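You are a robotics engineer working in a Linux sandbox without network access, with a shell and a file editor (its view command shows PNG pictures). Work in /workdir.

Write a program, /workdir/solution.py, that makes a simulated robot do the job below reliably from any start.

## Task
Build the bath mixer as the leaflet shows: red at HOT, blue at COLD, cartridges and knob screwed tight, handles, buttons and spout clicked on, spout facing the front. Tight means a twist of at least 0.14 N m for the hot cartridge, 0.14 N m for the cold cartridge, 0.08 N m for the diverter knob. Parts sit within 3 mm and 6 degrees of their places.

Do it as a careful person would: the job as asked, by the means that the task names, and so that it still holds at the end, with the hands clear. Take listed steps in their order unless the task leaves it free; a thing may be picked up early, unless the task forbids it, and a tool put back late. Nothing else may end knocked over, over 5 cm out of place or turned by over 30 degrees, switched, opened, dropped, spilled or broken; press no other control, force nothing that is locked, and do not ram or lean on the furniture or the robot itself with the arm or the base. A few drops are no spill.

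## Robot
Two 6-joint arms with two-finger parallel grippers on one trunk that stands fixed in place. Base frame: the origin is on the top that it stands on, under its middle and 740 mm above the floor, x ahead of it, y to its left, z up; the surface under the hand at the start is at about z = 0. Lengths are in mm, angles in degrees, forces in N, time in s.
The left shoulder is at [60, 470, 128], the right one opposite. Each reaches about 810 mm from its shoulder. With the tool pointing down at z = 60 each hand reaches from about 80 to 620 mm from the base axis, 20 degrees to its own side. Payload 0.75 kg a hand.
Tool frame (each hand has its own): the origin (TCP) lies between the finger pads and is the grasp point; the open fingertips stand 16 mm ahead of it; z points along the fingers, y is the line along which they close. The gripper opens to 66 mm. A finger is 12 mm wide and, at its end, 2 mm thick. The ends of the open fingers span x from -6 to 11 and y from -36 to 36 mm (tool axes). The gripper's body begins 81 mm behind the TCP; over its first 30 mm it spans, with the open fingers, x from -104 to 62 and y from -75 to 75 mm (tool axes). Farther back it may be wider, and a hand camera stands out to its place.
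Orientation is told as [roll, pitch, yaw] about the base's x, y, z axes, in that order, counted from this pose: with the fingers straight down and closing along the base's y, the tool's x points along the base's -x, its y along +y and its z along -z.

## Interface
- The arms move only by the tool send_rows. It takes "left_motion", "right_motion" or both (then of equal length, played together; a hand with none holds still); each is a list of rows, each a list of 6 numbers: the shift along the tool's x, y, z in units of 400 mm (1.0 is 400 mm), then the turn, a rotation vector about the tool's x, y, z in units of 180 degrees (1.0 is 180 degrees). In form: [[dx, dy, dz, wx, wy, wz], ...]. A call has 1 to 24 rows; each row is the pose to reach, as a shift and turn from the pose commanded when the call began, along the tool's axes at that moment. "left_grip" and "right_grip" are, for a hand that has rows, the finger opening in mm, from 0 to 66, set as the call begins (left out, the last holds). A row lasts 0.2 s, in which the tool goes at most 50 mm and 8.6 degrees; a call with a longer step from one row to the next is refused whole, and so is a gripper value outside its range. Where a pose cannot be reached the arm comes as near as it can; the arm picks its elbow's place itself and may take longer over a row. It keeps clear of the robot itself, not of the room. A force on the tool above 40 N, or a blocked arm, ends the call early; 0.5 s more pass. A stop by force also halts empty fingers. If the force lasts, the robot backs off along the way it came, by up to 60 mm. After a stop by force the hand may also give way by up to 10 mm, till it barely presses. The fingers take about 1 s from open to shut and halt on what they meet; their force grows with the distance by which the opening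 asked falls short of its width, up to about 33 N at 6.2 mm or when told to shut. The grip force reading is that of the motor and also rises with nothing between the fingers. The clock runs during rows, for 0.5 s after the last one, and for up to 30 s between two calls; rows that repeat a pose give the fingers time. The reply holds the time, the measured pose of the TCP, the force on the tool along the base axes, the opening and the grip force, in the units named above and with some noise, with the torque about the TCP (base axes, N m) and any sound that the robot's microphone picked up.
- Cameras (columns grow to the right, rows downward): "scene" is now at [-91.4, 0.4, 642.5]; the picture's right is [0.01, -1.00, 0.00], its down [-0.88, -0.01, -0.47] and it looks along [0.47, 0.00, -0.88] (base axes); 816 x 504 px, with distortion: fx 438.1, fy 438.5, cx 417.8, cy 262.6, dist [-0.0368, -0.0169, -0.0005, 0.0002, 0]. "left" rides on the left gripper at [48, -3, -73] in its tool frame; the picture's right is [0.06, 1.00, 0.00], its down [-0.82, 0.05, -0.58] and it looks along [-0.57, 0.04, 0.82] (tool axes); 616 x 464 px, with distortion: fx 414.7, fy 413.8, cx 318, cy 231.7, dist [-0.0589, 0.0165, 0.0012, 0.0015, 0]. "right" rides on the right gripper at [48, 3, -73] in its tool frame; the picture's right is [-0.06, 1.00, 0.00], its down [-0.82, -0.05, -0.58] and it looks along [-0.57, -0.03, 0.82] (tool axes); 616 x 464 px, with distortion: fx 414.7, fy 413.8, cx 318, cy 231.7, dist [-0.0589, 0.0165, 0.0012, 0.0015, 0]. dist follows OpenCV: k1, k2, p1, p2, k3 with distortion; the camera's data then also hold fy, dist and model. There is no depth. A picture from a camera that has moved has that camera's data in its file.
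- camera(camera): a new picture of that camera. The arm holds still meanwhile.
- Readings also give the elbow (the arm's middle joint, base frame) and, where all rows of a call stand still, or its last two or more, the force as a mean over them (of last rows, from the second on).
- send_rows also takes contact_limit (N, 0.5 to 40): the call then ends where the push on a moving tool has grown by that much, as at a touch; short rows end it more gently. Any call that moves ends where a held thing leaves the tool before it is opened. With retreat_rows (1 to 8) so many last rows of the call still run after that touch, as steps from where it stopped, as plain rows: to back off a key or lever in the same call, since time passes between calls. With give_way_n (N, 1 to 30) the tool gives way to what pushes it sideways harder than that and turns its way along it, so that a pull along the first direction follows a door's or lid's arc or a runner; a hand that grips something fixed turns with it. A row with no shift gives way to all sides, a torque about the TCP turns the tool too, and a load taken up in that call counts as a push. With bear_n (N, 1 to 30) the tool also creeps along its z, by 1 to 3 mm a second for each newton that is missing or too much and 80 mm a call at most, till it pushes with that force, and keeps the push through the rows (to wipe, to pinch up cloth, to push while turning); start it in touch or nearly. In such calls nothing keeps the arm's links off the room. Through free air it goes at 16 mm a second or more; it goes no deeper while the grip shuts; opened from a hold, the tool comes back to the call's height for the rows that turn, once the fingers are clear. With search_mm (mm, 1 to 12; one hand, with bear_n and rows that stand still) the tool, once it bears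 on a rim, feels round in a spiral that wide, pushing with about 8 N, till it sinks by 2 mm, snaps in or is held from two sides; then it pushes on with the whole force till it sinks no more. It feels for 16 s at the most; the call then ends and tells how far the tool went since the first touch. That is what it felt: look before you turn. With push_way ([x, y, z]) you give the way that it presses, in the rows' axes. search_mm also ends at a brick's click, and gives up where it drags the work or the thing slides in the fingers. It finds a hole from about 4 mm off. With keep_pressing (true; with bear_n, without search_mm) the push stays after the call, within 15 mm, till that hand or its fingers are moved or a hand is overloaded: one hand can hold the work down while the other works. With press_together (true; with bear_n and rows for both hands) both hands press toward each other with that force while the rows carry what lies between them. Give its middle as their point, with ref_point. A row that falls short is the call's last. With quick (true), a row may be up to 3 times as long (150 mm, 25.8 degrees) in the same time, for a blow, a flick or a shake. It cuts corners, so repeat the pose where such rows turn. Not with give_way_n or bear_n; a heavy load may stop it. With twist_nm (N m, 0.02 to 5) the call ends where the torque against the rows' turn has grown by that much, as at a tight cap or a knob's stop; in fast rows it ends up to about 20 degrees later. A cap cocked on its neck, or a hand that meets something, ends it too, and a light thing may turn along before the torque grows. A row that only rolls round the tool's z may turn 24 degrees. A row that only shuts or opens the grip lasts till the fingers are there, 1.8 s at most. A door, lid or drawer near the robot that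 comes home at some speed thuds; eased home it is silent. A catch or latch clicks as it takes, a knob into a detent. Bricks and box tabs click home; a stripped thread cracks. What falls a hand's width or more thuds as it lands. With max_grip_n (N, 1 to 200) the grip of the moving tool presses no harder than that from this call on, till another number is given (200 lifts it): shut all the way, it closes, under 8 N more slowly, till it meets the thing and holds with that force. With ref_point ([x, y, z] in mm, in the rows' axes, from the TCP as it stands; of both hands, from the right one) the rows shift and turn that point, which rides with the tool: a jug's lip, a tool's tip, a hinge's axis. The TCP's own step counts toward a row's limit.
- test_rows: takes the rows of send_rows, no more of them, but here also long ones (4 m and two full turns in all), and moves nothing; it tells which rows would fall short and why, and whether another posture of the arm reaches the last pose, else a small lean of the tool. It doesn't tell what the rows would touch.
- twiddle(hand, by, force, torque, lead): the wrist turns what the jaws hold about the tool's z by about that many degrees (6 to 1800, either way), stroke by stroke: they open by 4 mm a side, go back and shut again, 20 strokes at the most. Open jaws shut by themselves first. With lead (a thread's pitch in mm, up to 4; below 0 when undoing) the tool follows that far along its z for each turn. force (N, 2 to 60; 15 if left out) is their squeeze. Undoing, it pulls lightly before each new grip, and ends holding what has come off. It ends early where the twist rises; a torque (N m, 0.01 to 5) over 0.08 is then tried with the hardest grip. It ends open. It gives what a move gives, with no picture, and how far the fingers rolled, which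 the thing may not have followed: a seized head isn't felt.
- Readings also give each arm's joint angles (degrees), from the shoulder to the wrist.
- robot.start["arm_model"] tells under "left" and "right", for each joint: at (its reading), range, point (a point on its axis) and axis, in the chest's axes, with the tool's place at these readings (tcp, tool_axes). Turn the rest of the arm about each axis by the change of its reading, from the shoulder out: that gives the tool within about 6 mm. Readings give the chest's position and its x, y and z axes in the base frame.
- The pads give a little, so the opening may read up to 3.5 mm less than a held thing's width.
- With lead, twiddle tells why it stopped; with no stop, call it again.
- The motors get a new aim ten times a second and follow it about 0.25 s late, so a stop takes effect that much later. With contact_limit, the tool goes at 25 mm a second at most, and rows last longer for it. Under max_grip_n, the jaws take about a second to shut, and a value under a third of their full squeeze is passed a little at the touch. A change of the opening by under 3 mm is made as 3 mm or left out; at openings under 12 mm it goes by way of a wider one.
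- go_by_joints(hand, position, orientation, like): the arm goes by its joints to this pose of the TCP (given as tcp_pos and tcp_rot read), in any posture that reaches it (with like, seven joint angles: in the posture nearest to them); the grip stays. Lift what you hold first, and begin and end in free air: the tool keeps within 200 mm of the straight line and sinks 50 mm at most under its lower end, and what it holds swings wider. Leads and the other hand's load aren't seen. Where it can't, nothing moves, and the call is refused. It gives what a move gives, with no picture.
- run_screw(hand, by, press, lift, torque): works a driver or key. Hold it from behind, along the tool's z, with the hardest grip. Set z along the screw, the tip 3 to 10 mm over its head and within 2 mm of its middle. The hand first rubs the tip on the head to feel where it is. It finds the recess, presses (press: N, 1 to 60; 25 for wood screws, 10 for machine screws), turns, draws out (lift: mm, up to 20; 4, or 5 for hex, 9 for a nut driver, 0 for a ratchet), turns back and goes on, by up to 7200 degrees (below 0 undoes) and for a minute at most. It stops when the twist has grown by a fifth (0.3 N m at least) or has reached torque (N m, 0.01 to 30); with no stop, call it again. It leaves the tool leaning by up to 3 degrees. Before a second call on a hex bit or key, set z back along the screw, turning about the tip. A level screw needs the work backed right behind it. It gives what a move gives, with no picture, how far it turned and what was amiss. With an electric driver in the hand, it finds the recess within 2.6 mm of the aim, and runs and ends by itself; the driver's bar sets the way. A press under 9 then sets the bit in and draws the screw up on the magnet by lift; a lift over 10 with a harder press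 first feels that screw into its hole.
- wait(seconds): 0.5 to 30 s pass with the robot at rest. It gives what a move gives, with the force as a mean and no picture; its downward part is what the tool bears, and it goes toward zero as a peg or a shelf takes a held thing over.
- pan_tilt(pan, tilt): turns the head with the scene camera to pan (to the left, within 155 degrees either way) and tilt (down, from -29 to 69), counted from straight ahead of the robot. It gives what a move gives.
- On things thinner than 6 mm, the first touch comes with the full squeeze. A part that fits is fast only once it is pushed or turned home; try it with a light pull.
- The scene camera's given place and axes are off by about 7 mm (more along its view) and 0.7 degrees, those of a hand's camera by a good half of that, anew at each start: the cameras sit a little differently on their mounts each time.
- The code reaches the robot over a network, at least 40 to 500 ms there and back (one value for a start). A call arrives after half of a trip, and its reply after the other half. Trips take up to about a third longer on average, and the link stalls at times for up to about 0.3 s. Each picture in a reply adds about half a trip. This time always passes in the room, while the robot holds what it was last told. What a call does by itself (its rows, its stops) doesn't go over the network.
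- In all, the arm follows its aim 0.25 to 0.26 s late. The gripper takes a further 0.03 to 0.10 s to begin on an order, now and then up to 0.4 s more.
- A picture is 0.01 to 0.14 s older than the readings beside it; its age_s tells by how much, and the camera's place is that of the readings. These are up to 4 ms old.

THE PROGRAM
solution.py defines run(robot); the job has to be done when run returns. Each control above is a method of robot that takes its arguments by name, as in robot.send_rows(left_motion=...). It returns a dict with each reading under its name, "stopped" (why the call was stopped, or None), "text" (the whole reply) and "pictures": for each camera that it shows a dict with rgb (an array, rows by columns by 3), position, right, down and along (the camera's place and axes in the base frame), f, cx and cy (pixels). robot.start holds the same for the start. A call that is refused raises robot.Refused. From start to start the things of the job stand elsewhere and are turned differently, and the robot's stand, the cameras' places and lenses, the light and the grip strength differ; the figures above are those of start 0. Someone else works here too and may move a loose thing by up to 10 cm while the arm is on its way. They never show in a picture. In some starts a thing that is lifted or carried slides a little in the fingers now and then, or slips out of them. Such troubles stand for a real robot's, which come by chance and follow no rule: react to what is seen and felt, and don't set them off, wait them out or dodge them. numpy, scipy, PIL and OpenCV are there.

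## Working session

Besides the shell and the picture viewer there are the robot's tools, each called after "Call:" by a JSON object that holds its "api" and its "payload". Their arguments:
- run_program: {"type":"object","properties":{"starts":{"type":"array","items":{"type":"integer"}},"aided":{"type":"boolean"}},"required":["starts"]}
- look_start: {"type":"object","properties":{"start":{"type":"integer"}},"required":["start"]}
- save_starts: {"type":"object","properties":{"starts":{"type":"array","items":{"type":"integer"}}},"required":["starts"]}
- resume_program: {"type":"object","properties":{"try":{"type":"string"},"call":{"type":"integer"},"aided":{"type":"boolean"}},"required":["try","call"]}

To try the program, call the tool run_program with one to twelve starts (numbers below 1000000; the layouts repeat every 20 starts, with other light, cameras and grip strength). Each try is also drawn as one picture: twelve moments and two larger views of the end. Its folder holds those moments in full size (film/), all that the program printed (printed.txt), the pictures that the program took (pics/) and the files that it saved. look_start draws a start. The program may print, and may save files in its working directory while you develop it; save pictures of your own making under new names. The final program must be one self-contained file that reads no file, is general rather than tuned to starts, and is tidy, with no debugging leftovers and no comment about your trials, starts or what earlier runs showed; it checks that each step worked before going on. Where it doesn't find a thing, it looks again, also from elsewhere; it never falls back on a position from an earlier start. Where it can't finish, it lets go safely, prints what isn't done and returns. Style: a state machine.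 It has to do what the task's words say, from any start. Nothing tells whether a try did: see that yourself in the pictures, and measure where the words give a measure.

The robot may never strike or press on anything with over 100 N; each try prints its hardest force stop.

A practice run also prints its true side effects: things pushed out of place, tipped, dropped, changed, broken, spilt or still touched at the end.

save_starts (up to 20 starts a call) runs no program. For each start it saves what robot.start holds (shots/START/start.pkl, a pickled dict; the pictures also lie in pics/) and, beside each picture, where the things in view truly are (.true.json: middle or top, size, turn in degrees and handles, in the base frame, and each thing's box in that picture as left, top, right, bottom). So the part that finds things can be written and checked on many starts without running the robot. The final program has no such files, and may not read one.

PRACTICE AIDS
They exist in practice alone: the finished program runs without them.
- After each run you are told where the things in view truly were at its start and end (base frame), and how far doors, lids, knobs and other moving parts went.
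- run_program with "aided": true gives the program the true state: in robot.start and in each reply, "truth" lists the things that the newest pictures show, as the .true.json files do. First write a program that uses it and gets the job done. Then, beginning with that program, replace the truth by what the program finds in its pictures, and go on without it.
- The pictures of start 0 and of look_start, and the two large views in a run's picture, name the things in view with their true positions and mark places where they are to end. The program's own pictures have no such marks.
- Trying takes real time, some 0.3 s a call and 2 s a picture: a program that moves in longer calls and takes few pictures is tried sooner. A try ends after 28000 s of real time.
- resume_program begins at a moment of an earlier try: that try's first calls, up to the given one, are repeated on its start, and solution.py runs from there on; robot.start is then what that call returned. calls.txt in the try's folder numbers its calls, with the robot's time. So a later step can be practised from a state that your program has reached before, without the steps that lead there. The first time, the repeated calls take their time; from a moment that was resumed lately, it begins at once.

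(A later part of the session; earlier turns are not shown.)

Call:
{"api": "run_program", "payload": {"starts": [351,352,353,354,355,356,357,358,359,366,367,368]}}

```text
start 351: the program ran to its end; ended at 1450 s after 840 calls; force stops 0; side effects: none; picture: runs/065_start351/film.png
truly, at the start (base frame, mm): valve seat middle [381.0, 367.0, 6.0], turned -34.0 degrees; valve shroud middle [275.0, 249.0, 14.0], turned -118.0 degrees; valve seat middle [190.0, -87.0, 6.0], turned 152.0 degrees; valve shroud middle [515.0, -68.0, 14.0], turned -165.0 degrees; spout collar middle [196.0, -142.0, 6.0], turned 118.0 degrees; hot cartridge middle [420.0, 265.0, 35.0], turned -60.0 degrees; hot cross handle middle [197.0, 240.0, 14.0], turned 96.0 degrees; hot index button middle [472.0, 174.0, 20.0], turned -60.0 degrees; cold cartridge middle [447.0, 217.0, 35.0], turned -60.0 degrees; cold cross handle middle [315.0, 134.0, 14.0], turned -94.0 degrees; cold index button middle [495.0, 135.0, 20.0], turned -60.0 degrees; bath spout middle [480.0, -428.0, 62.0], turned -90.0 degrees; diverter knob middle [364.0, -429.0, 15.0], turned -71.0 degrees; bath mixer body middle [370.0, -150.0, 42.0], turned -90.0 degrees; cartridge block middle [457.0, 200.0, 9.0], turned -60.0 degrees; spout block middle [482.0, -428.0, 36.0], turned -90.0 degrees
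truly, at the end (base frame, mm): valve shroud middle [358.0, -61.0, 92.0], turned 82.0 degrees; valve shroud middle [357.0, -240.0, 92.0], turned -145.0 degrees; spout collar middle [358.0, -150.0, 84.0], turned 98.0 degrees; hot cross handle middle [358.0, -60.0, 122.0], turned -88.0 degrees; hot index button middle [358.0, -60.0, 137.0], turned 140.0 degrees; cold cross handle middle [358.0, -240.0, 122.0], turned -178.0 degrees; cold index button middle [358.0, -240.0, 137.0], turned -80.0 degrees; bath spout middle [316.0, -151.0, 123.0], turned -89.0 degrees; diverter knob middle [413.0, -150.0, 85.0], turned 62.0 degrees; spout block middle [481.0, -428.0, 36.0], turned -90.0 degrees
hot valve seat: mounted
cold valve seat: mounted
hot cartridge: mounted
cold cartridge: mounted
hot shroud: mounted
cold shroud: mounted
diverter knob: mounted
hot handle: mounted
cold handle: mounted
hot button: mounted
cold button: mounted
collar: mounted
spout: mounted
The mixer is built.

start 352: the program ran to its end; ended at 1374 s after 792 calls; force stops 0; side effects: none; picture: runs/065_start352/film.png
truly, at the start (base frame, mm): valve seat middle [129.0, 184.0, 6.0], turned -86.0 degrees; valve shroud middle [272.0, 388.0, 14.0], turned 173.0 degrees; valve seat middle [499.0, 115.0, 6.0], turned -178.0 degrees; valve shroud middle [456.0, 171.0, 14.0], turned 164.0 degrees; spout collar middle [142.0, -194.0, 6.0], turned -121.0 degrees; hot cartridge middle [364.0, 318.0, 35.0], turned -100.0 degrees; hot cross handle middle [174.0, 336.0, 14.0], turned -54.0 degrees; hot index button middle [345.0, 214.0, 20.0], turned -100.0 degrees; cold cartridge middle [354.0, 264.0, 35.0], turned -100.0 degrees; cold cross handle middle [199.0, 138.0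, 14.0], turned -99.0 degrees; cold index button middle [337.0, 170.0, 20.0], turned -100.0 degrees; bath spout middle [412.0, -338.0, 62.0], turned -126.0 degrees; diverter knob middle [132.0, -337.0, 15.0], turned 4.0 degrees; bath mixer body middle [370.0, -50.0, 42.0], turned -90.0 degrees; cartridge block middle [351.0, 244.0, 9.0], turned -100.0 degrees; spout block middle [414.0, -339.0, 36.0], turned -126.0 degrees
truly, at the end (base frame, mm): valve shroud middle [358.0, 41.0, 92.0], turned 132.0 degrees; valve shroud middle [359.0, -140.0, 92.0], turned 124.0 degrees; spout collar middle [359.0, -50.0, 84.0], turned -140.0 degrees; hot cross handle middle [358.0, 40.0, 122.0], turned -2.0 degrees; hot index button middle [358.0, 40.0, 137.0], turned -119.0 degrees; cold cross handle middle [358.0, -140.0, 122.0], turned -179.0 degrees; cold index button middle [358.0, -140.0, 137.0], turned -139.0 degrees; bath spout middle [316.0, -50.0, 123.0], turned -89.0 degrees; diverter knob middle [413.0, -50.0, 85.0], turned 87.0 degrees
hot valve seat: mounted
cold valve seat: mounted
hot cartridge: mounted
cold cartridge: mounted
hot shroud: mounted
cold shroud: mounted
diverter knob: the part stopped 3 mm short
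diverter knob: mounted
hot handle: mounted
cold handle: mounted
hot button: mounted
cold button: mounted
collar: mounted
spout: mounted
The mixer is built.

start 353: the program ran to its end; ended at 1195 s after 724 calls; force stops 0; side effects: none; picture: runs/065_start353/film.png
truly, at the start (base frame, mm): valve seat middle [227.0, 246.0, 6.0], turned -45.0 degrees; valve shroud middle [444.0, 236.0, 14.0], turned 11.0 degrees; valve seat middle [425.0, 92.0, 6.0], turned -111.0 degrees; valve shroud middle [167.0, -115.0, 14.0], turned -171.0 degrees; spout collar middle [164.0, -334.0, 6.0], turned 10.0 degrees; hot cartridge middle [350.0, 308.0, 35.0], turned -91.0 degrees; hot cross handle middle [159.0, 299.0, 14.0], turned 4.0 degrees; hot index button middle [347.0, 203.0, 20.0], turned -91.0 degrees; cold cartridge middle [348.0, 253.0, 35.0], turned -91.0 degrees; cold cross handle middle [185.0, 96.0, 14.0], turned -105.0 degrees; cold index button middle [346.0, 158.0, 20.0], turned -91.0 degrees; bath spout middle [352.0, -318.0, 62.0], turned -98.0 degrees; diverter knob middle [236.0, -279.0, 15.0], turned -111.0 degrees; bath mixer body middle [320.0, -50.0, 42.0], turned -90.0 degrees; cartridge block middle [348.0, 233.0, 9.0], turned -91.0 degrees; mixer leaflet middle [560.0, -154.0, 133.0], turned -86.0 degrees
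truly, at the end (base frame, mm): valve shroud middle [309.0, 41.0, 92.0], turned -28.0 degrees; valve shroud middle [308.0, -139.0, 92.0], turned -173.0 degrees; spout collar middle [308.0, -50.0, 84.0], turned 10.0 degrees; hot cross handle middle [308.0, 40.0, 122.0], turned -2.0 degrees; hot index button middle [308.0, 40.0, 137.0], turned -111.0 degrees; cold cross handle middle [308.0, -140.0, 122.0], turned 2.0 degrees; cold index button middle [308.0, -140.0, 137.0], turned -130.0 degrees; bath spout middle [266.0, -51.0, 123.0], turned -89.0 degrees; diverter knob middle [363.0, -50.0, 85.0], turned 26.0 degrees
hot valve seat: mounted
cold valve seat: mounted
hot cartridge: mounted
cold cartridge: mounted
hot shroud: mounted
cold shroud: mounted
diverter knob: mounted
hot handle: mounted
cold handle: mounted
hot button: mounted
cold button: mounted
collar: mounted
spout: mounted
The mixer is built.

start 354: the program ran to its end; ended at 1309 s after 790 calls; force stops 0; side effects: none; picture: runs/065_start354/film.png
truly, at the start (base frame, mm): valve seat middle [396.0, 396.0, 6.0], turned 55.0 degrees; valve shroud middle [196.0, 72.0, 14.0], turned -159.0 degrees; valve seat middle [224.0, -14.0, 6.0], turned -13.0 degrees; valve shroud middle [235.0, -165.0, 14.0], turned 50.0 degrees; spout collar middle [191.0, -76.0, 6.0], turned -53.0 degrees; hot cartridge middle [409.0, 325.0, 35.0], turned -111.0 degrees; hot cross handle middle [239.0, 337.0, 14.0], turned -55.0 degrees; hot index button middle [371.0, 227.0, 20.0], turned -111.0 degrees; cold cartridge middle [389.0, 274.0, 35.0], turned -111.0 degrees; cold cross handle middle [215.0, 156.0, 14.0], turned -120.0 degrees; cold index button middle [354.0, 186.0, 20.0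], turned -111.0 degrees; bath spout middle [486.0, -286.0, 62.0], turned -80.0 degrees; diverter knob middle [172.0, -389.0, 15.0], turned -112.0 degrees; bath mixer body middle [370.0, -50.0, 42.0], turned -90.0 degrees; cartridge block middle [382.0, 255.0, 9.0], turned -111.0 degrees; spout block middle [488.0, -286.0, 36.0], turned -80.0 degrees
truly, at the end (base frame, mm): valve shroud middle [359.0, 41.0, 92.0], turned -159.0 degrees; valve shroud middle [358.0, -140.0, 92.0], turned 51.0 degrees; spout collar middle [358.0, -50.0, 84.0], turned -57.0 degrees; hot cross handle middle [358.0, 40.0, 122.0], turned -92.0 degrees; hot index button middle [358.0, 40.0, 137.0], turned -142.0 degrees; cold cross handle middle [358.0, -140.0, 122.0], turned -178.0 degrees; cold index button middle [358.0, -140.0, 137.0], turned -131.0 degrees; bath spout middle [316.0, -51.0, 123.0], turned -89.0 degrees; diverter knob middle [413.0, -50.0, 85.0], turned 12.0 degrees
hot valve seat: mounted
cold valve seat: mounted
hot cartridge: mounted
cold cartridge: mounted
hot shroud: mounted
cold shroud: mounted
diverter knob: mounted
hot handle: mounted
cold handle: mounted
hot button: mounted
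cold button: mounted
collar: the part slipped out of the hand
collar: mounted
spout: mounted
The mixer is built.

start 355: the program ran to its end; ended at 1206 s after 751 calls; force stops 0; side effects: none; picture: runs/065_start355/film.png
truly, at the start (base frame, mm): valve seat middle [395.0, 140.0, 6.0], turned -127.0 degrees; valve shroud middle [216.0, 233.0, 14.0], turned 100.0 degrees; valve seat middle [506.0, 244.0, 6.0], turned -58.0 degrees; valve shroud middle [518.0, 145.0, 14.0], turned 65.0 degrees; spout collar middle [307.0, -499.0, 6.0], turned -151.0 degrees; hot cartridge middle [396.0, 361.0, 35.0], turned -86.0 degrees; hot cross handle middle [196.0, 316.0, 14.0], turned 129.0 degrees; hot index button middle [402.0, 256.0, 20.0], turned -86.0 degrees; cold cartridge middle [399.0, 306.0, 35.0], turned -86.0 degrees; cold cross handle middle [155.0, 104.0, 14.0], turned -106.0 degrees; cold index button middle [405.0, 211.0, 20.0], turned -86.0 degrees; bath spout middle [469.0, -298.0, 62.0], turned -108.0 degrees; diverter knob middle [322.0, -326.0, 15.0], turned 167.0 degrees; bath mixer body middle [370.0, -50.0, 42.0], turned -90.0 degrees; cartridge block middle [400.0, 286.0, 9.0], turned -86.0 degrees; spout block middle [471.0, -298.0, 36.0], turned -108.0 degrees
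truly, at the end (base frame, mm): valve shroud middle [357.0, 40.0, 92.0], turned 105.0 degrees; valve shroud middle [359.0, -140.0, 92.0], turned 46.0 degrees; spout collar middle [358.0, -51.0, 84.0], turned -91.0 degrees; hot cross handle middle [358.0, 40.0, 122.0], turned 178.0 degrees; hot index button middle [358.0, 40.0, 137.0], turned -125.0 degrees; cold cross handle middle [358.0, -140.0, 122.0], turned 0.0 degrees; cold index button middle [358.0, -140.0, 137.0], turned -129.0 degrees; bath spout middle [316.0, -51.0, 123.0], turned -90.0 degrees; diverter knob middle [413.0, -50.0, 85.0], turned -94.0 degrees
hot valve seat: mounted
cold valve seat: mounted
hot cartridge: mounted
cold cartridge: mounted
hot shroud: mounted
cold shroud: mounted
diverter knob: mounted
hot handle: mounted
cold handle: mounted
hot button: mounted
cold button: mounted
collar: mounted
spout: mounted
The mixer is built.

start 356: the program ran to its end; ended at 1457 s after 789 calls; force stops 0; side effects: none; picture: runs/065_start356/film.png
truly, at the start (base frame, mm): valve seat middle [260.0, 210.0, 6.0], turned -69.0 degrees; valve shroud middle [391.0, 429.0, 14.0], turned 127.0 degrees; valve seat middle [493.0, 5.0, 6.0], turned 166.0 degrees; valve shroud middle [195.0, -27.0, 14.0], turned 178.0 degrees; spout collar middle [126.0, -222.0, 6.0], turned 45.0 degrees; hot cartridge middle [349.0, 322.0, 35.0], turned -53.0 degrees; hot cross handle middle [158.0, 269.0, 14.0], turned -124.0 degrees; hot index button middle [412.0, 238.0, 20.0], turned -53.0 degrees; cold cartridge middle [382.0, 278.0, 35.0], turned -53.0 degrees; cold cross handle middle [200.0, 65.0, 14.0], turned -59.0 degrees; cold index button middle [440.0, 202.0, 20.0],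 turned -53.0 degrees; bath spout middle [455.0, -330.0, 62.0], turned -79.0 degrees; diverter knob middle [285.0, -412.0, 15.0], turned 48.0 degrees; bath mixer body middle [370.0, -100.0, 42.0], turned -90.0 degrees; cartridge block middle [394.0, 262.0, 9.0], turned -53.0 degrees; spout block middle [456.0, -329.0, 36.0], turned -79.0 degrees
truly, at the end (base frame, mm): valve shroud middle [358.0, -10.0, 92.0], turned 68.0 degrees; valve shroud middle [357.0, -191.0, 92.0], turned 179.0 degrees; spout collar middle [358.0, -99.0, 84.0], turned 24.0 degrees; hot cross handle middle [358.0, -10.0, 122.0], turned 92.0 degrees; hot index button middle [358.0, -10.0, 137.0], turned -73.0 degrees; cold cross handle middle [358.0, -190.0, 122.0], turned -88.0 degrees; cold index button middle [358.0, -190.0, 137.0], turned -51.0 degrees; bath spout middle [316.0, -100.0, 123.0], turned -90.0 degrees; diverter knob middle [413.0, -100.0, 85.0], turned -142.0 degrees
hot valve seat: mounted
cold valve seat: mounted
hot cartridge: mounted
cold cartridge: mounted
hot shroud: mounted
cold shroud: mounted
diverter knob: mounted
hot handle: the part is not under the hand
hot handle: the part is not as it was seen
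hot handle: mounted
cold handle: mounted
hot button: mounted
cold button: mounted
collar: mounted
spout: mounted
The mixer is built.

start 357: the program ran to its end; ended at 1284 s after 792 calls; force stops 0; side effects: none; picture: runs/065_start357/film.png
truly, at the start (base frame, mm): valve seat middle [533.0, 321.0, 6.0], turned -142.0 degrees; valve shroud middle [168.0, 0.0, 14.0], turned -147.0 degrees; valve seat middle [251.0, 327.0, 6.0], turned -123.0 degrees; valve shroud middle [231.0, 83.0, 14.0], turned -112.0 degrees; spout collar middle [160.0, -325.0, 6.0], turned -32.0 degrees; hot cartridge middle [347.0, 311.0, 35.0], turned -94.0 degrees; hot cross handle middle [170.0, 256.0, 14.0], turned -87.0 degrees; hot index button middle [340.0, 206.0, 20.0], turned -94.0 degrees; cold cartridge middle [343.0, 256.0, 35.0], turned -94.0 degrees; cold cross handle middle [250.0, 205.0, 14.0], turned -91.0 degrees; cold index button middle [337.0, 161.0, 20.0], turned -94.0 degrees; bath spout middle [494.0, -343.0, 62.0], turned -92.0 degrees; diverter knob middle [328.0, -253.0, 15.0], turned -92.0 degrees; bath mixer body middle [370.0, -50.0, 42.0], turned -90.0 degrees; cartridge block middle [342.0, 236.0, 9.0], turned -94.0 degrees; mixer leaflet middle [604.0, 62.0, 133.0], turned -94.0 degrees
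truly, at the end (base frame, mm): valve shroud middle [357.0, -140.0, 92.0], turned -147.0 degrees; valve shroud middle [359.0, 39.0, 92.0], turned -113.0 degrees; spout collar middle [357.0, -49.0, 84.0], turned -31.0 degrees; hot cross handle middle [358.0, 40.0, 122.0], turned -92.0 degrees; hot index button middle [358.0, 40.0, 137.0], turned -112.0 degrees; cold cross handle middle [358.0, -140.0, 122.0], turned -179.0 degrees; cold index button middle [358.0, -140.0, 137.0], turned -113.0 degrees; bath spout middle [316.0, -50.0, 123.0], turned -90.0 degrees; diverter knob middle [413.0, -50.0, 85.0], turned 98.0 degrees
hot valve seat: mounted
cold valve seat: mounted
hot cartridge: mounted
cold cartridge: mounted
hot shroud: mounted
cold shroud: mounted
diverter knob: mounted
hot handle: mounted
cold handle: mounted
hot button: mounted
cold button: mounted
collar: mounted
spout: mounted
The mixer is built.

start 358: the program ran to its end; ended at 1377 s after 814 calls; force stops 0; side effects: none; picture: runs/065_start358/film.png
truly, at the start (base frame, mm): valve seat middle [461.0, 228.0, 6.0], turned 56.0 degrees; valve shroud middle [307.0, 471.0, 14.0], turned 117.0 degrees; valve seat middle [190.0, 284.0, 6.0], turned 122.0 degrees; valve shroud middle [518.0, 456.0, 14.0], turned -142.0 degrees; spout collar middle [214.0, -54.0, 6.0], turned 121.0 degrees; hot cartridge middle [342.0, 379.0, 35.0], turned -74.0 degrees; hot cross handle middle [202.0, 356.0, 14.0], turned -107.0 degrees; hot index button middle [370.0, 278.0, 20.0], turned -74.0 degrees; cold cartridge middle [357.0, 326.0, 35.0], turned -74.0 degrees; cold cross handle middle [123.0, 192.0, 14.0], turned -117.0 degrees; cold index button middle [382.0, 234.0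, 20.0], turned -74.0 degrees; bath spout middle [386.0, -285.0, 62.0], turned -123.0 degrees; diverter knob middle [145.0, -342.0, 15.0], turned -128.0 degrees; spout block middle [388.0, -286.0, 36.0], turned -123.0 degrees; cartridge block middle [362.0, 307.0, 9.0], turned -74.0 degrees
truly, at the end (base frame, mm): valve shroud middle [358.0, 90.0, 92.0], turned 57.0 degrees; valve shroud middle [357.0, -90.0, 92.0], turned 161.0 degrees; spout collar middle [357.0, 0.0, 84.0], turned 101.0 degrees; hot cross handle middle [358.0, 90.0, 122.0], turned -92.0 degrees; hot index button middle [358.0, 90.0, 137.0], turned -114.0 degrees; cold cross handle middle [358.0, -90.0, 122.0], turned -179.0 degrees; cold index button middle [358.0, -90.0, 137.0], turned -115.0 degrees; bath spout middle [316.0, -1.0, 123.0], turned -89.0 degrees; diverter knob middle [413.0, 0.0, 85.0], turned 17.0 degrees
hot valve seat: mounted
cold valve seat: mounted
hot cartridge: mounted
cold cartridge: mounted
hot shroud: mounted
cold shroud: mounted
diverter knob: mounted
hot handle: mounted
cold handle: mounted
hot button: mounted
cold button: mounted
collar: mounted
spout: mounted
The mixer is built.

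start 359: the program ran to its end; ended at 1519 s after 786 calls; force stops 0; side effects: none; picture: runs/065_start359/film.png
truly, at the start (base frame, mm): valve seat middle [135.0, 142.0, 6.0], turned 117.0 degrees; valve shroud middle [499.0, 230.0, 14.0], turned 117.0 degrees; valve seat middle [543.0, 77.0, 6.0], turned 113.0 degrees; valve shroud middle [388.0, 442.0, 14.0], turned -19.0 degrees; spout collar middle [217.0, 59.0, 6.0], turned -74.0 degrees; hot cartridge middle [403.0, 348.0, 35.0], turned -88.0 degrees; hot cross handle middle [252.0, 345.0, 14.0], turned -92.0 degrees; hot index button middle [407.0, 243.0, 20.0], turned -88.0 degrees; cold cartridge middle [405.0, 293.0, 35.0], turned -88.0 degrees; cold cross handle middle [256.0, 191.0, 14.0], turned -119.0 degrees; cold index button middle [409.0, 198.0, 20.0], turned -88.0 degrees; bath spout middle [437.0, -344.0, 62.0], turned -101.0 degrees; diverter knob middle [241.0, -427.0, 15.0], turned -173.0 degrees; bath mixer body middle [370.0, -50.0, 42.0], turned -90.0 degrees; cartridge block middle [406.0, 273.0, 9.0], turned -88.0 degrees; spout block middle [439.0, -344.0, 36.0], turned -101.0 degrees
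truly, at the end (base frame, mm): valve shroud middle [358.0, -141.0, 92.0], turned 78.0 degrees; valve shroud middle [357.0, 40.0, 92.0], turned -77.0 degrees; spout collar middle [358.0, -51.0, 84.0], turned -93.0 degrees; hot cross handle middle [358.0, 40.0, 122.0], turned -90.0 degrees; hot index button middle [358.0, 40.0, 137.0], turned -126.0 degrees; cold cross handle middle [358.0, -140.0, 122.0], turned -178.0 degrees; cold index button middle [358.0, -140.0, 137.0], turned -129.0 degrees; bath spout middle [316.0, -50.0, 123.0], turned -90.0 degrees; diverter knob middle [413.0, -50.0, 85.0], turned -32.0 degrees
hot valve seat: mounted
cold valve seat: mounted
hot cartridge: mounted
cold cartridge: mounted
hot shroud: mounted
cold shroud: mounted
diverter knob: mounted
hot handle: mounted
cold handle: mounted
hot button: mounted
cold button: mounted
collar: mounted
spout: mounted
The mixer is built.

start 366: the program ran to its end; ended at 1469 s after 766 calls; force stops 0; side effects: none; picture: runs/065_start366/film.png
truly, at the start (base frame, mm): valve seat middle [306.0, 327.0, 6.0], turned -149.0 degrees; valve shroud middle [180.0, -134.0, 14.0], turned 84.0 degrees; valve seat middle [148.0, 172.0, 6.0], turned -118.0 degrees; valve shroud middle [523.0, 301.0, 14.0], turned 156.0 degrees; spout collar middle [179.0, -214.0, 6.0], turned 40.0 degrees; hot cartridge middle [351.0, 253.0, 35.0], turned -95.0 degrees; hot cross handle middle [190.0, 275.0, 14.0], turned -93.0 degrees; hot index button middle [341.0, 148.0, 20.0], turned -95.0 degrees; cold cartridge middle [345.0, 198.0, 35.0], turned -95.0 degrees; cold cross handle middle [237.0, 138.0, 14.0], turned 43.0 degrees; cold index button middle [337.0, 104.0, 20.0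], turned -95.0 degrees; bath spout middle [390.0, -349.0, 62.0], turned -97.0 degrees; diverter knob middle [121.0, -313.0, 15.0], turned -113.0 degrees; bath mixer body middle [320.0, -100.0, 42.0], turned -90.0 degrees; cartridge block middle [344.0, 178.0, 9.0], turned -95.0 degrees; mixer leaflet middle [554.0, 23.0, 133.0], turned -89.0 degrees
truly, at the end (base frame, mm): valve shroud middle [308.0, -190.0, 92.0], turned 83.0 degrees; valve shroud middle [308.0, -9.0, 92.0], turned 95.0 degrees; spout collar middle [308.0, -100.0, 84.0], turned 19.0 degrees; hot cross handle middle [308.0, -10.0, 122.0], turned -91.0 degrees; hot index button middle [308.0, -10.0, 137.0], turned -115.0 degrees; cold cross handle middle [308.0, -190.0, 122.0], turned 2.0 degrees; cold index button middle [308.0, -190.0, 137.0], turned -141.0 degrees; bath spout middle [266.0, -101.0, 123.0], turned -89.0 degrees; diverter knob middle [363.0, -100.0, 85.0], turned -40.0 degrees; spout block middle [391.0, -349.0, 36.0], turned -97.0 degrees
hot valve seat: mounted
cold valve seat: mounted
hot cartridge: mounted
cold cartridge: mounted
hot shroud: the part is not under the hand
hot shroud: the part is not as it was seen
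hot shroud: mounted
cold shroud: mounted
diverter knob: mounted
hot handle: mounted
cold handle: mounted
hot button: mounted
cold button: mounted
collar: mounted
spout: mounted
The mixer is built.

start 367: the program ran to its end; ended at 1446 s after 803 calls; force stops 0; side effects: none; picture: runs/065_start367/film.png
truly, at the start (base frame, mm): valve seat middle [552.0, 124.0, 6.0], turned -89.0 degrees; valve shroud middle [309.0, 417.0, 14.0], turned 33.0 degrees; valve seat middle [527.0, 36.0, 6.0], turned -171.0 degrees; valve shroud middle [200.0, -248.0, 14.0], turned -23.0 degrees; spout collar middle [229.0, -28.0, 6.0], turned -65.0 degrees; hot cartridge middle [409.0, 269.0, 35.0], turned -92.0 degrees; hot cross handle middle [304.0, 229.0, 14.0], turned -81.0 degrees; hot index button middle [405.0, 164.0, 20.0], turned -92.0 degrees; cold cartridge middle [407.0, 214.0, 35.0], turned -92.0 degrees; cold cross handle middle [141.0, 64.0, 14.0], turned 108.0 degrees; cold index button middle [403.0, 119.0, 20.0], turned -92.0 degrees; bath spout middle [458.0, -449.0, 13.0], turned 48.0 degrees; diverter knob middle [331.0, -316.0, 15.0], turned -154.0 degrees; bath mixer body middle [370.0, -100.0, 42.0], turned -90.0 degrees; cartridge block middle [406.0, 194.0, 9.0], turned -92.0 degrees; spout block middle [458.0, -376.0, 36.0], turned -122.0 degrees
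truly, at the end (base frame, mm): valve shroud middle [357.0, -9.0, 92.0], turned -5.0 degrees; valve shroud middle [357.0, -190.0, 92.0], turned -22.0 degrees; spout collar middle [359.0, -100.0, 84.0], turned -85.0 degrees; hot cross handle middle [358.0, -10.0, 122.0], turned 91.0 degrees; hot index button middle [358.0, -10.0, 137.0], turned -111.0 degrees; cold cross handle middle [358.0, -190.0, 122.0], turned 91.0 degrees; cold index button middle [358.0, -190.0, 137.0], turned -131.0 degrees; bath spout middle [316.0, -100.0, 123.0], turned -90.0 degrees; diverter knob middle [413.0, -100.0, 85.0], turned -30.0 degrees
hot valve seat: mounted
cold valve seat: mounted
hot cartridge: mounted
cold cartridge: mounted
hot shroud: mounted
cold shroud: mounted
diverter knob: mounted
hot handle: mounted
cold handle: mounted
hot button: mounted
cold button: mounted
collar: mounted
spout: mounted
The mixer is built.

start 368: the program ran to its end; ended at 1345 s after 821 calls; force stops 0; side effects: none; picture: runs/065_start368/film.png
truly, at the start (base frame, mm): valve seat middle [247.0, 3.0, 6.0], turned 74.0 degrees; valve shroud middle [479.0, 416.0, 14.0], turned -88.0 degrees; valve seat middle [281.0, 271.0, 6.0], turned 105.0 degrees; valve shroud middle [498.0, 215.0, 14.0], turned -103.0 degrees; spout collar middle [312.0, -412.0, 6.0], turned -32.0 degrees; hot cartridge middle [382.0, 371.0, 35.0], turned -104.0 degrees; hot cross handle middle [163.0, 341.0, 14.0], turned -104.0 degrees; hot index button middle [357.0, 269.0, 20.0], turned -104.0 degrees; cold cartridge middle [369.0, 317.0, 35.0], turned -104.0 degrees; cold cross handle middle [169.0, 249.0, 14.0], turned -94.0 degrees; cold index button middle [347.0, 225.0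, 20.0], turned -104.0 degrees; bath spout middle [377.0, -257.0, 62.0], turned -72.0 degrees; diverter knob middle [193.0, -279.0, 15.0], turned 50.0 degrees; bath mixer body middle [370.0, 0.0, 42.0], turned -90.0 degrees; spout block middle [379.0, -256.0, 36.0], turned -72.0 degrees; cartridge block middle [364.0, 298.0, 9.0], turned -104.0 degrees
truly, at the end (base frame, mm): valve shroud middle [358.0, 89.0, 92.0], turned -147.0 degrees; valve shroud middle [358.0, -91.0, 92.0], turned -142.0 degrees; spout collar middle [358.0, -1.0, 84.0], turned 8.0 degrees; hot cross handle middle [358.0, 90.0, 122.0], turned -90.0 degrees; hot index button middle [358.0, 90.0, 137.0], turned -144.0 degrees; cold cross handle middle [358.0, -90.0, 122.0], turned -178.0 degrees; cold index button middle [358.0, -90.0, 137.0], turned -142.0 degrees; bath spout middle [316.0, -1.0, 123.0], turned -89.0 degrees; diverter knob middle [413.0, 0.0, 85.0], turned 45.0 degrees
hot valve seat: mounted
cold valve seat: mounted
hot cartridge: mounted
cold cartridge: mounted
hot shroud: mounted
cold shroud: mounted
diverter knob: mounted
hot handle: mounted
cold handle: mounted
hot button: mounted
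cold button: mounted
collar: mounted
spout: mounted
The mixer is built.
```

View /workdir/runs/065_start367/film.png

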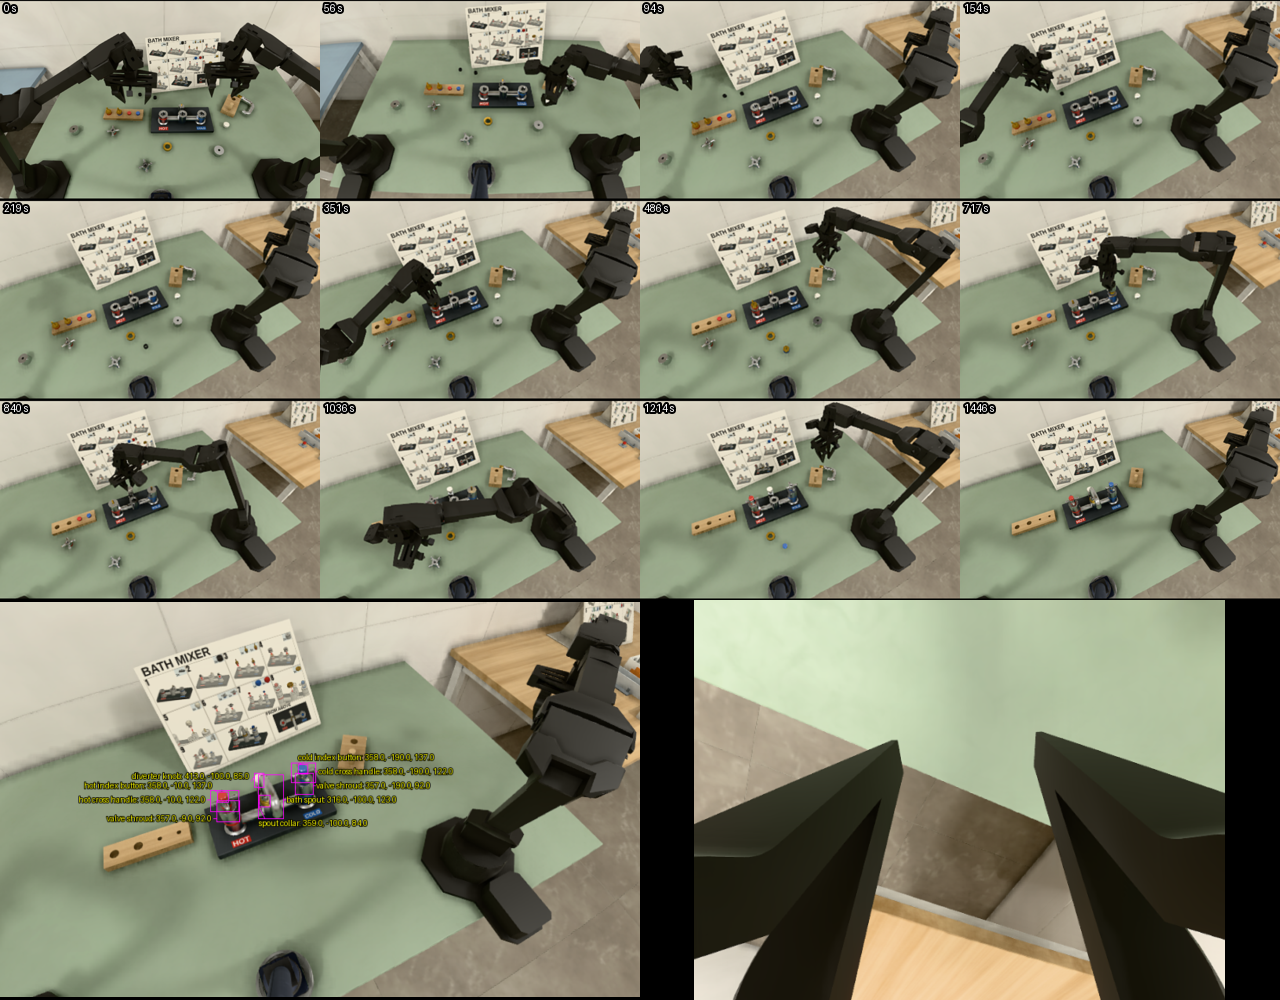

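```bash
cd /workdir; cp solution.py dev/final_065.py; sed -n 1665,2050p solution.py
```

```text
    """Legs of joint paths to the goal: up, across and down, as low as is safe. None if there is no way."""
    start, ends = arm.tool, [arm.q, arm.joints(goal)]
    end_room = [arm.room(q, arm.gap, solids, load).min() for q in ends]
    best = np.inf, None
    for level, radius in [(level, 1e3) for level in (0, 100, 135, 170, 205, 240)] + [(240, 380), (280, 280)]:
        up, over = aloft(arm, start, level, radius), aloft(arm, goal, level, radius)
        first, last = arm.joints(up), arm.joints(over)
        count = int(np.max(np.abs(last - first) * np.maximum(LEVER, 2)) / 26) + 1
        legs = [arm.straight(start, up), list(np.linspace(first, last, count + 1)[1:]), arm.straight(over, goal)]
        path = [q for leg in legs for q in leg]
        if not np.all((np.array(path) > JOINT_LOW - 4) & (np.array(path) < JOINT_HIGH + 2)):
            continue
        shortfall = 0.0
        for q in path:
            room = arm.room(q, arm.gap, solids, load).min()
            wanted = min([26] + [ease + 0.3 * norm((q - end) * LEVER) for ease, end in zip(end_room, ends)])
            shortfall += max(wanted - room, 0) ** 2 if room > min(2, *end_room) - 1 else np.inf
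        if shortfall + level / 10 < best[0]:
            moving = [norm(up.p - start.p) > 3, True, norm(over.p - goal.p) > 3]
            best = shortfall + level / 10, [leg for leg, moves in zip(legs, moving) if moves]
        if shortfall < 4:
            break
    return best[1]


# ---------------------------------------------------------------- the job

class State(Enum):
    SURVEY = auto()         # find the body and the leaflet with the head camera
    CALIBRATE = auto()      # learn each arm's errors from pictures of the body
    SEARCH = auto()         # find the loose things with the head camera
    SCOUT = auto()          # look for a missing part with the hand cameras
    CHOOSE = auto()         # take the next step of the leaflet, a part and a plan for it
    APPROACH = auto()       # go over the part and find it with the hand camera
    DRAG = auto()           # draw it away from what leaves the fingers no room
    GRASP = auto()
    CARRY = auto()
    SET_DOWN = auto()       # stand it on the table for the other arm or another grip
    NEST = auto()           # stand the spout in its block
    INSERT = auto()
    SCREW = auto()
    TIGHTEN = auto()
    PRESS = auto()          # press it home in the grip
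    PUSH = auto()           # press it home with the fingertips
    RELEASE = auto()
    CHECK = auto()          # see that the part is home
    FINISH = auto()
    END = auto()


class Trouble(Exception):
    """Something did not work; the state tells where to go on."""

    def __init__(self, what, state):
        super().__init__(what)
        self.state = state


HEAD_VIEWS = ((0, 58), (25, 55), (-25, 55), (0, 45), (55, 62), (-55, 62), (0, 69))
MOST_TROUBLES = 40          # in one step
DRAG_GRIP = 10              # N
RUN_GRIP = 15               # N; in a quick stroke the jaws slip on a part before its thread can come to harm
TIGHT_GRIP = 24             # N
MOST_PUSH = 32              # N
# How a part may have moved in the jaws, a little or much: its slides, pitches and rolls, and how far aside.
SLIPS = ((-3, 0, 3), (-5, 0, 5), (0,), 6), (range(-8, 9, 4), range(-24, 25, 8), (0,), 10)
SPOUT_SLIPS = ((0,), np.arange(-3, 4, 1.5), (-3, 0, 3), 4), ((-4, 0, 4), np.arange(-24, 25, 1.5), (-4, 0, 4), 6)
PROBES = np.array([[0, 0, 0], [2.5, 0, 0], [-2.5, 0, 0], [0, 2.2, 0], [0, -2.2, 0], [4.5, 0, 0], [-4.5, 0, 0]])


class Job:
    def __init__(self, robot):
        self.robot = robot
        self.arms = [Arm(robot, "left"), Arm(robot, "right")]
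        self.table = Table(self.arms)
        self.planner = Planner(self.table, self.arms)
        self.steps = LEAFLET
        self.plan = None
        self.held = None            # the pose of the thing in the hand, in the tool's frame
        self.fast = False           # this step's part is screwed tight or has clicked
        self.placed = False         # it has been let go on the body and is not checked yet
        self.seat = 0.0             # the height at which the part that is being screwed in should get tight
        self.frictions = []         # the twists of its free strokes
        self.parked = set()
        self.onlookers = set()      # the arms that have had a look at the chosen part
        self.troubles = 0
        self.misses = 0             # how often this step's part has not gone in

    def run(self, state=State.SURVEY):
        while state is not State.END:
            try:
                state = getattr(self, state.name.lower())()
            except (Trouble, self.robot.Refused) as trouble:
                print(f"{self.step.name if self.step else 'end'}: {trouble}")
                self.troubles += 1
                state = getattr(trouble, "state", State.SEARCH)
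                if self.troubles > MOST_TROUBLES:
                    state = State.FINISH if self.troubles < MOST_TROUBLES + 8 else State.END
        undone = [step.name for step in self.steps if step not in self.table.mounted]
        print("Not done: " + ", ".join(undone) if undone else "The mixer is built.")

    @property
    def step(self):
        return next((step for step in self.steps if step not in self.table.mounted), None)

    @property
    def arm(self):
        return self.plan.arm

    @property
    def thing(self):
        return self.plan.thing

    def candidates(self):
        """The loose parts that may do for this step, the likeliest first."""
        step = self.step
        side = self.table.body.R[:, 1] * np.sign(step.at[1])
        return sorted(filter(step.takes, self.table.loose), key=lambda thing: (
            -abs(thing.colour), -thing.moves, -thing.redness * step.colour, -thing.pose.p @ side))

    # ---- getting about

    def travel(self, arm, goal):
        """Takes an arm to a pose, after the other one has made way."""
        for other in self.arms:
            if other is not arm:
                self.park(other)
        self.parked.discard(arm)
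        self.go(arm, goal)

    def go(self, arm, goal):
        carrying = self.held is not None and arm is self.arm
        load = self.held(self.thing.shape.hull) if carrying else None
        solids = self.table.solids() + [solid for other in self.arms if other is not arm for solid in other.solids()]
        legs = route(arm, goal, solids, load)
        if legs is None:
            arm.move(aloft(arm, arm.tool, min(arm.tool.p[2] + 40, 260)))
            raise Trouble("no free way for the arm", State.SEARCH)
        for leg in legs:
            if not arm.follow(leg, 32 if carrying else 44):
                stop = arm.reply["stopped"]
                self.feel_held()
                raise Trouble(f"the arm was {stop}", State.SEARCH)

    def park(self, arm):
        if arm not in self.parked:
            side = np.sign(arm.chain.shoulder[1])
            self.go(arm, Pose(arm.chain.shoulder + [110, 190 * side, 110], rotation(60 * side * Z) @ DOWN))
            self.parked.add(arm)

    # ---- looking

    def head_views(self):
        """Pictures of the head camera from one direction after another, set right by the body in them."""
        for arm in self.arms:
            self.park(arm)
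        for pan, tilt in np.roll(HEAD_VIEWS, -(self.troubles // 6 % 4), axis=0).tolist():
            self.robot.pan_tilt(pan=pan, tilt=tilt)
            view = View(self.robot.camera(camera="scene")["pictures"]["scene"])
            view.screens = [solid for arm in self.arms for solid in arm.solids()]
            fit = find_body(view, self.table.assembly_outline)
            if fit.support > 0.4:
                moved = norm((fit.pose.p - self.table.body.p)[:2]) > 14 + 0.4 * abs(pan)
                if moved or abs(wrap(fit.pose.yaw - self.table.body.yaw)) > 3:
                    self.table.body = Pose.upright(fit.pose.p * [1, 1, 0], fit.pose.yaw)
                view.pose = view.pose.shifted(self.table.body.p - fit.pose.p)
                yield view

    def sight_body(self, view):
        """The body as a hand's picture shows it, level, and true at the place of this step."""
        body, outline = self.table.body, self.table.assembly_outline
        at = np.array([*self.step.at, self.step.entry])
        for doubt in (1, 3):
            fit = fit_body(view, outline, body, doubt, view.screens)
            fit = refine(view, outline, fit.pose, 3 * doubt, 0.3 * doubt, view.screens, (2,), body)
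            if fit.support > 0.38 and fit.count > 40:
                seen = Pose.upright(fit.pose(at), fit.pose.yaw) @ Pose(-at)
                self.table.body = Pose(seen.p * [1, 1, 0], seen.R)
                return seen
        self.arm.move(self.arm.tool.shifted(self.clearance() * Z), 10)
        raise Trouble("the body is not where it was", State.SEARCH)

    def clearance(self):
        """How far the hand has to go up for its part to be clear of the place of this step."""
        return 0 if self.held is None else max(self.plan.step.over + HOVER - (self.arm.tool @ self.held).p[2], 0)

    def sight_held(self, margin=0.1):
        """Measures how the thing lies in the hand; a new pose has to fit better by that margin. Gives the picture."""
        arm, shape = self.arm, self.thing.shape
        self.feel_held()
        view = arm.look()
        pose, view.pose = view.pose, arm.camera(arm.errors)
        screens = [solid.at(arm.tool.inv()) for solid in self.table.assembly()[1:] + [
            block.solids[0] for block in self.table.all_of(*NESTS)] if solid.distance(view.eye[None])[0] > 0]
        kept = judged(view, shape, refine(view, shape.outline, self.held, 0.3, 0.3, screens, (2,)))
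        for slides, pitches, rolls, reach in SPOUT_SLIPS if shape is SPOUT else SLIPS:
            guesses = [(self.held @ Pose(R=rotation(roll * Z))).turned(rotation(pitch * Y), PAD_MIDDLE * Z)
                       .shifted(slide * Z) for slide in slides for pitch in pitches for roll in rolls]
            seen = fit_thing(view, shape, guesses, reach, screens, (3, 1, 4), (1, 3, 3), level=False, keep=6)
            if seen.evidence > max(0.4, kept.evidence + margin):
                self.held, kept = seen.pose, seen
            if kept.support > (0.7 if shape is SPOUT else 0.55):
                break
            margin = max(margin, 0.15)
        self.thing.note_colour(kept.redness)
        view.pose, view.screens = pose, shape.at(arm.tool @ self.held)
        return view

    def uncover(self, points):
        """Moves the hand aside, so that its camera sees these points past the fingers and the held thing."""
        arm, view = self.arm, self.sight_held()

        def in_sight(shift):
            shown = view.shows(view.project(seen_past(points - shift, view.screens, view.eye)))
            return shown.sum() / len(points) - norm(shift) / 300

        shifts = 10 * Z + np.arange(-40, 65, 5)[:, None] * unit(arm.tool.R[:, 0] * [1, 1, 0])
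        arm.move(aloft(arm, arm.tool.shifted(max(shifts, key=in_sight)), 0), 12)

    def sight_target(self, margin=0.1):
        """Looks at the held part and at its place. Gives the tool's pose that sets it there."""
        plan = self.plan
        yaw = plan.target.yaw - self.table.body.yaw
        view = self.sight_held(margin)
        body = self.sight_body(view)
        if plan.step.shape is SPOUT and self.clearance() < 6:
            self.confirm_collar(view, body)
        plan.target = body @ Pose.upright([*plan.step.at, plan.step.rest], yaw)
        # How the spout is turned about its pipe is known better from the grasp than from so close a picture.
        turned = np.clip((plan.grip @ self.held).yaw, -4, 4) if plan.step.shape is SPOUT else 0
        return plan.target @ Pose(R=rotation(turned * Z)) @ self.held.inv()

    def confirm_collar(self, view, body):
        """The collar lies loose till the spout is through it. If it has been pushed aside, its step is open again."""
        step = next(step for step in self.steps if step.shape is COLLAR)
        home = body @ self.table.mounted[step].pose
        if fit_thing(view, COLLAR, [home], 6, view.screens, (4, 4, 1), keep=5).score < 0.2:
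            del self.table.mounted[step]
            self.table.loose.append(Thing(COLLAR, home))
            self.table.note_spill()
            raise Trouble("it has left its place", State.CHOOSE)

    def inspect(self):
        """Looks at the part on the body, if need be from three sides. Gives the body, the part's home and the part."""
        arm, step, thing = self.arm, self.step, self.thing
        for turn in (0, 65, -65):
            over = backed_off(arm, thing, (thing.pose @ self.plan.grip).turned(rotation(turn * Z), thing.pose.p))
            if norm(over.p - arm.tool.p) > 20 or norm(rotation_vector(over.R @ arm.tool.R.T)) > 15:
                if turn and not arm.reaches(over):
                    continue
                self.travel(arm, over)
            view = arm.look()
            view.screens = thing.solids
            body = self.sight_body(view)
            home = Pose.upright(body([*step.at, step.home]), thing.pose.yaw)
            seen = sight_on_body(view, step, home, self.table.assembly())
            if seen:
                break
        return body, home, seen

    # ---- handling

    def feel_held(self):
        """Raises a trouble if the thing has left the hand."""
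        if self.held is None:
            return
        if self.arm.reply["stopped"]:
            self.arm.pause()
        if self.arm.gap < self.thing.shape.width - 7:
            over_place = self.plan.step is self.step and norm((self.arm.tool.p - self.plan.target.p)[:2]) < 20
            if self.arm.gap > 2 and not over_place:
                # It has fallen only a little way, and the jaws have shut on a thinner part of it.
                self.let_go(self.arm.tool @ self.held)
                self.table.drop(self.thing)
            self.held, self.table.carried = None, []
            self.table.note_spill()
            raise Trouble("the part slipped out of the hand", State.RELEASE if over_place else State.SEARCH)

    def has_slid(self):
        slid = self.plan.grip @ self.held
        return norm(slid.p) > 3.5 or norm(rotation_vector(slid.R)) > 5

    def come_over(self):
        """Brings the hand right over its grip on the thing, and looks a last time."""
        arm, thing = self.arm, self.thing
        self.travel(arm, backed_off(arm, thing, thing.pose @ self.plan.grip))
        if not self.table.update(arm.look(), thing, 6):
            thing.doubts += 1
            if thing.doubts % 2 == 0:
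                self.forget(thing)
            raise Trouble("the part is not under the hand", State.CHOOSE)

    def descend(self, thing, grip):
        """Goes down on a thing that the hand stands over. Gives by how much the hand misses the grip."""
        arm, tool = self.arm, thing.pose @ grip
        arm.settle(backed_off(arm, thing, tool), 2, 6, 2)
        arm.move(tool @ Pose(-4 * Z), 12)
        if norm(arm.tool.p - tool.p) < 12:
            arm.settle(tool)
        miss = norm(arm.tool.p - tool.p)
        if miss >= 5 and (thing.fallen or self.troubles > 1):
            arm.barred.append(arm.joints(tool))
        return miss

    def take(self, thing, grip):
        arm, miss = self.arm, self.descend(thing, grip)
        if miss < 5:
            arm.shut()
        if miss >= 5 or not -6 < arm.gap - thing.shape.width < 5:
            gap = arm.gap
            self.let_go(thing.pose)
            if gap < 3:
                self.forget(thing)
                self.table.note_spill()
            raise Trouble(f"no grip: the hand was {miss:.0f} mm off, the jaws {gap:.0f} mm apart", State.CHOOSE)
        self.held, self.fast, arm.sounds = arm.tool.inv() @ thing.pose, False, ""
        self.held.p[1] = grip.inv().p[1]
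        self.table.drop(thing)
        self.table.carried = [thing]

    def let_go(self, pose):
        """Leaves the thing at that pose and draws the hand back."""
        arm, thing = self.arm, self.thing
        arm.relax()
        arm.open(thing.shape.width + 14)
        thing.pose, self.held, self.table.carried = pose, None, []
        if thing not in self.table.loose:
            self.table.loose.append(thing)
        arm.move(backed_off(arm, thing, arm.tool), 12)

    def leave(self, pose):
        """Lets go of a thing on its way. From the third stop on, each counts as a trouble."""
        self.troubles += self.thing.moves > 1
        self.thing.moves += 1
        self.let_go(pose)

    def hover(self, tool, above):
        if not self.arm.reaches(above.shifted(-HOVER / 2 * Z)) or not self.arm.reaches(tool):
            raise Trouble("the place is out of reach in this grip", State.CHOOSE)
        self.arm.settle(above, 1.5, 4, 2)

    def lower(self, tool, touch, most=9.0):
        """Lines the tool up over a pose and lowers it there; at the height touch the part may meet something."""
        self.arm.line_up(tool, touch)
        self.arm.lower(tool, touch, most)
        self.feel_held()

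    def probe(self, tool, touch):
        """Feeling round would tip the long spout in the jaws, so it is lowered lightly, elsewhere after each miss."""
        aside = rotation((heading(tool.R[:, 1]) + 90) * Z) @ PROBES[self.misses % len(PROBES)]
        self.lower(tool.shifted(aside), touch, 4.5)

    def press_down(self):
        """Pushes ever harder, till the part clicks or the push is as hard as it may be."""
        arm, axis = self.arm, self.arm.tool
        for push in range(8, 50, 4):
            if self.clicked() or arm.push > (MOST_PUSH if self.step.clicks else 12) or not arm.bear(axis, 1.5, push):
                break
        self.fast = self.clicked()

    def clicked(self):
        return self.step.clicks and self.arm.sounds.rfind("snap") > self.arm.sounds.rfind("pop")

    def turn(self, angle, **options):
        """Rolls the hand and lets the target sink along the thread. Tells whether nothing stopped it."""
        arm, target, before = self.arm, self.plan.target, self.arm.q[5]
        free = arm.roll(angle, **options)
        sunk = (arm.q[5] - before) / 360 * self.step.pitch
        self.plan.target = target.shifted(-min(sunk, max(target.p[2] - self.seat, 0)) * Z)
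        self.feel_held()
        return free

    def regrip(self, force):
        """Opens, rolls back to other flats of the part that is being screwed in, and grips again."""
        arm, period, tool = self.arm, self.step.shape.period, self.plan.target @ self.plan.grip
        roll = arm.q[5] - period * ((arm.q[5] + 165) // period)
        arm.open(self.step.shape.width + 13)
        arm.roll(roll - arm.q[5])
        axis = tool(PAD_MIDDLE * Z)
        tool = arm.actual(np.r_[arm.joints(tool)[:5], roll])
        arm.settle(tool.shifted(axis - tool(PAD_MIDDLE * Z)), 1.2, 2.0, 4)
        arm.relax(0.1)
        arm.shut(force)

    # ---- the states
```

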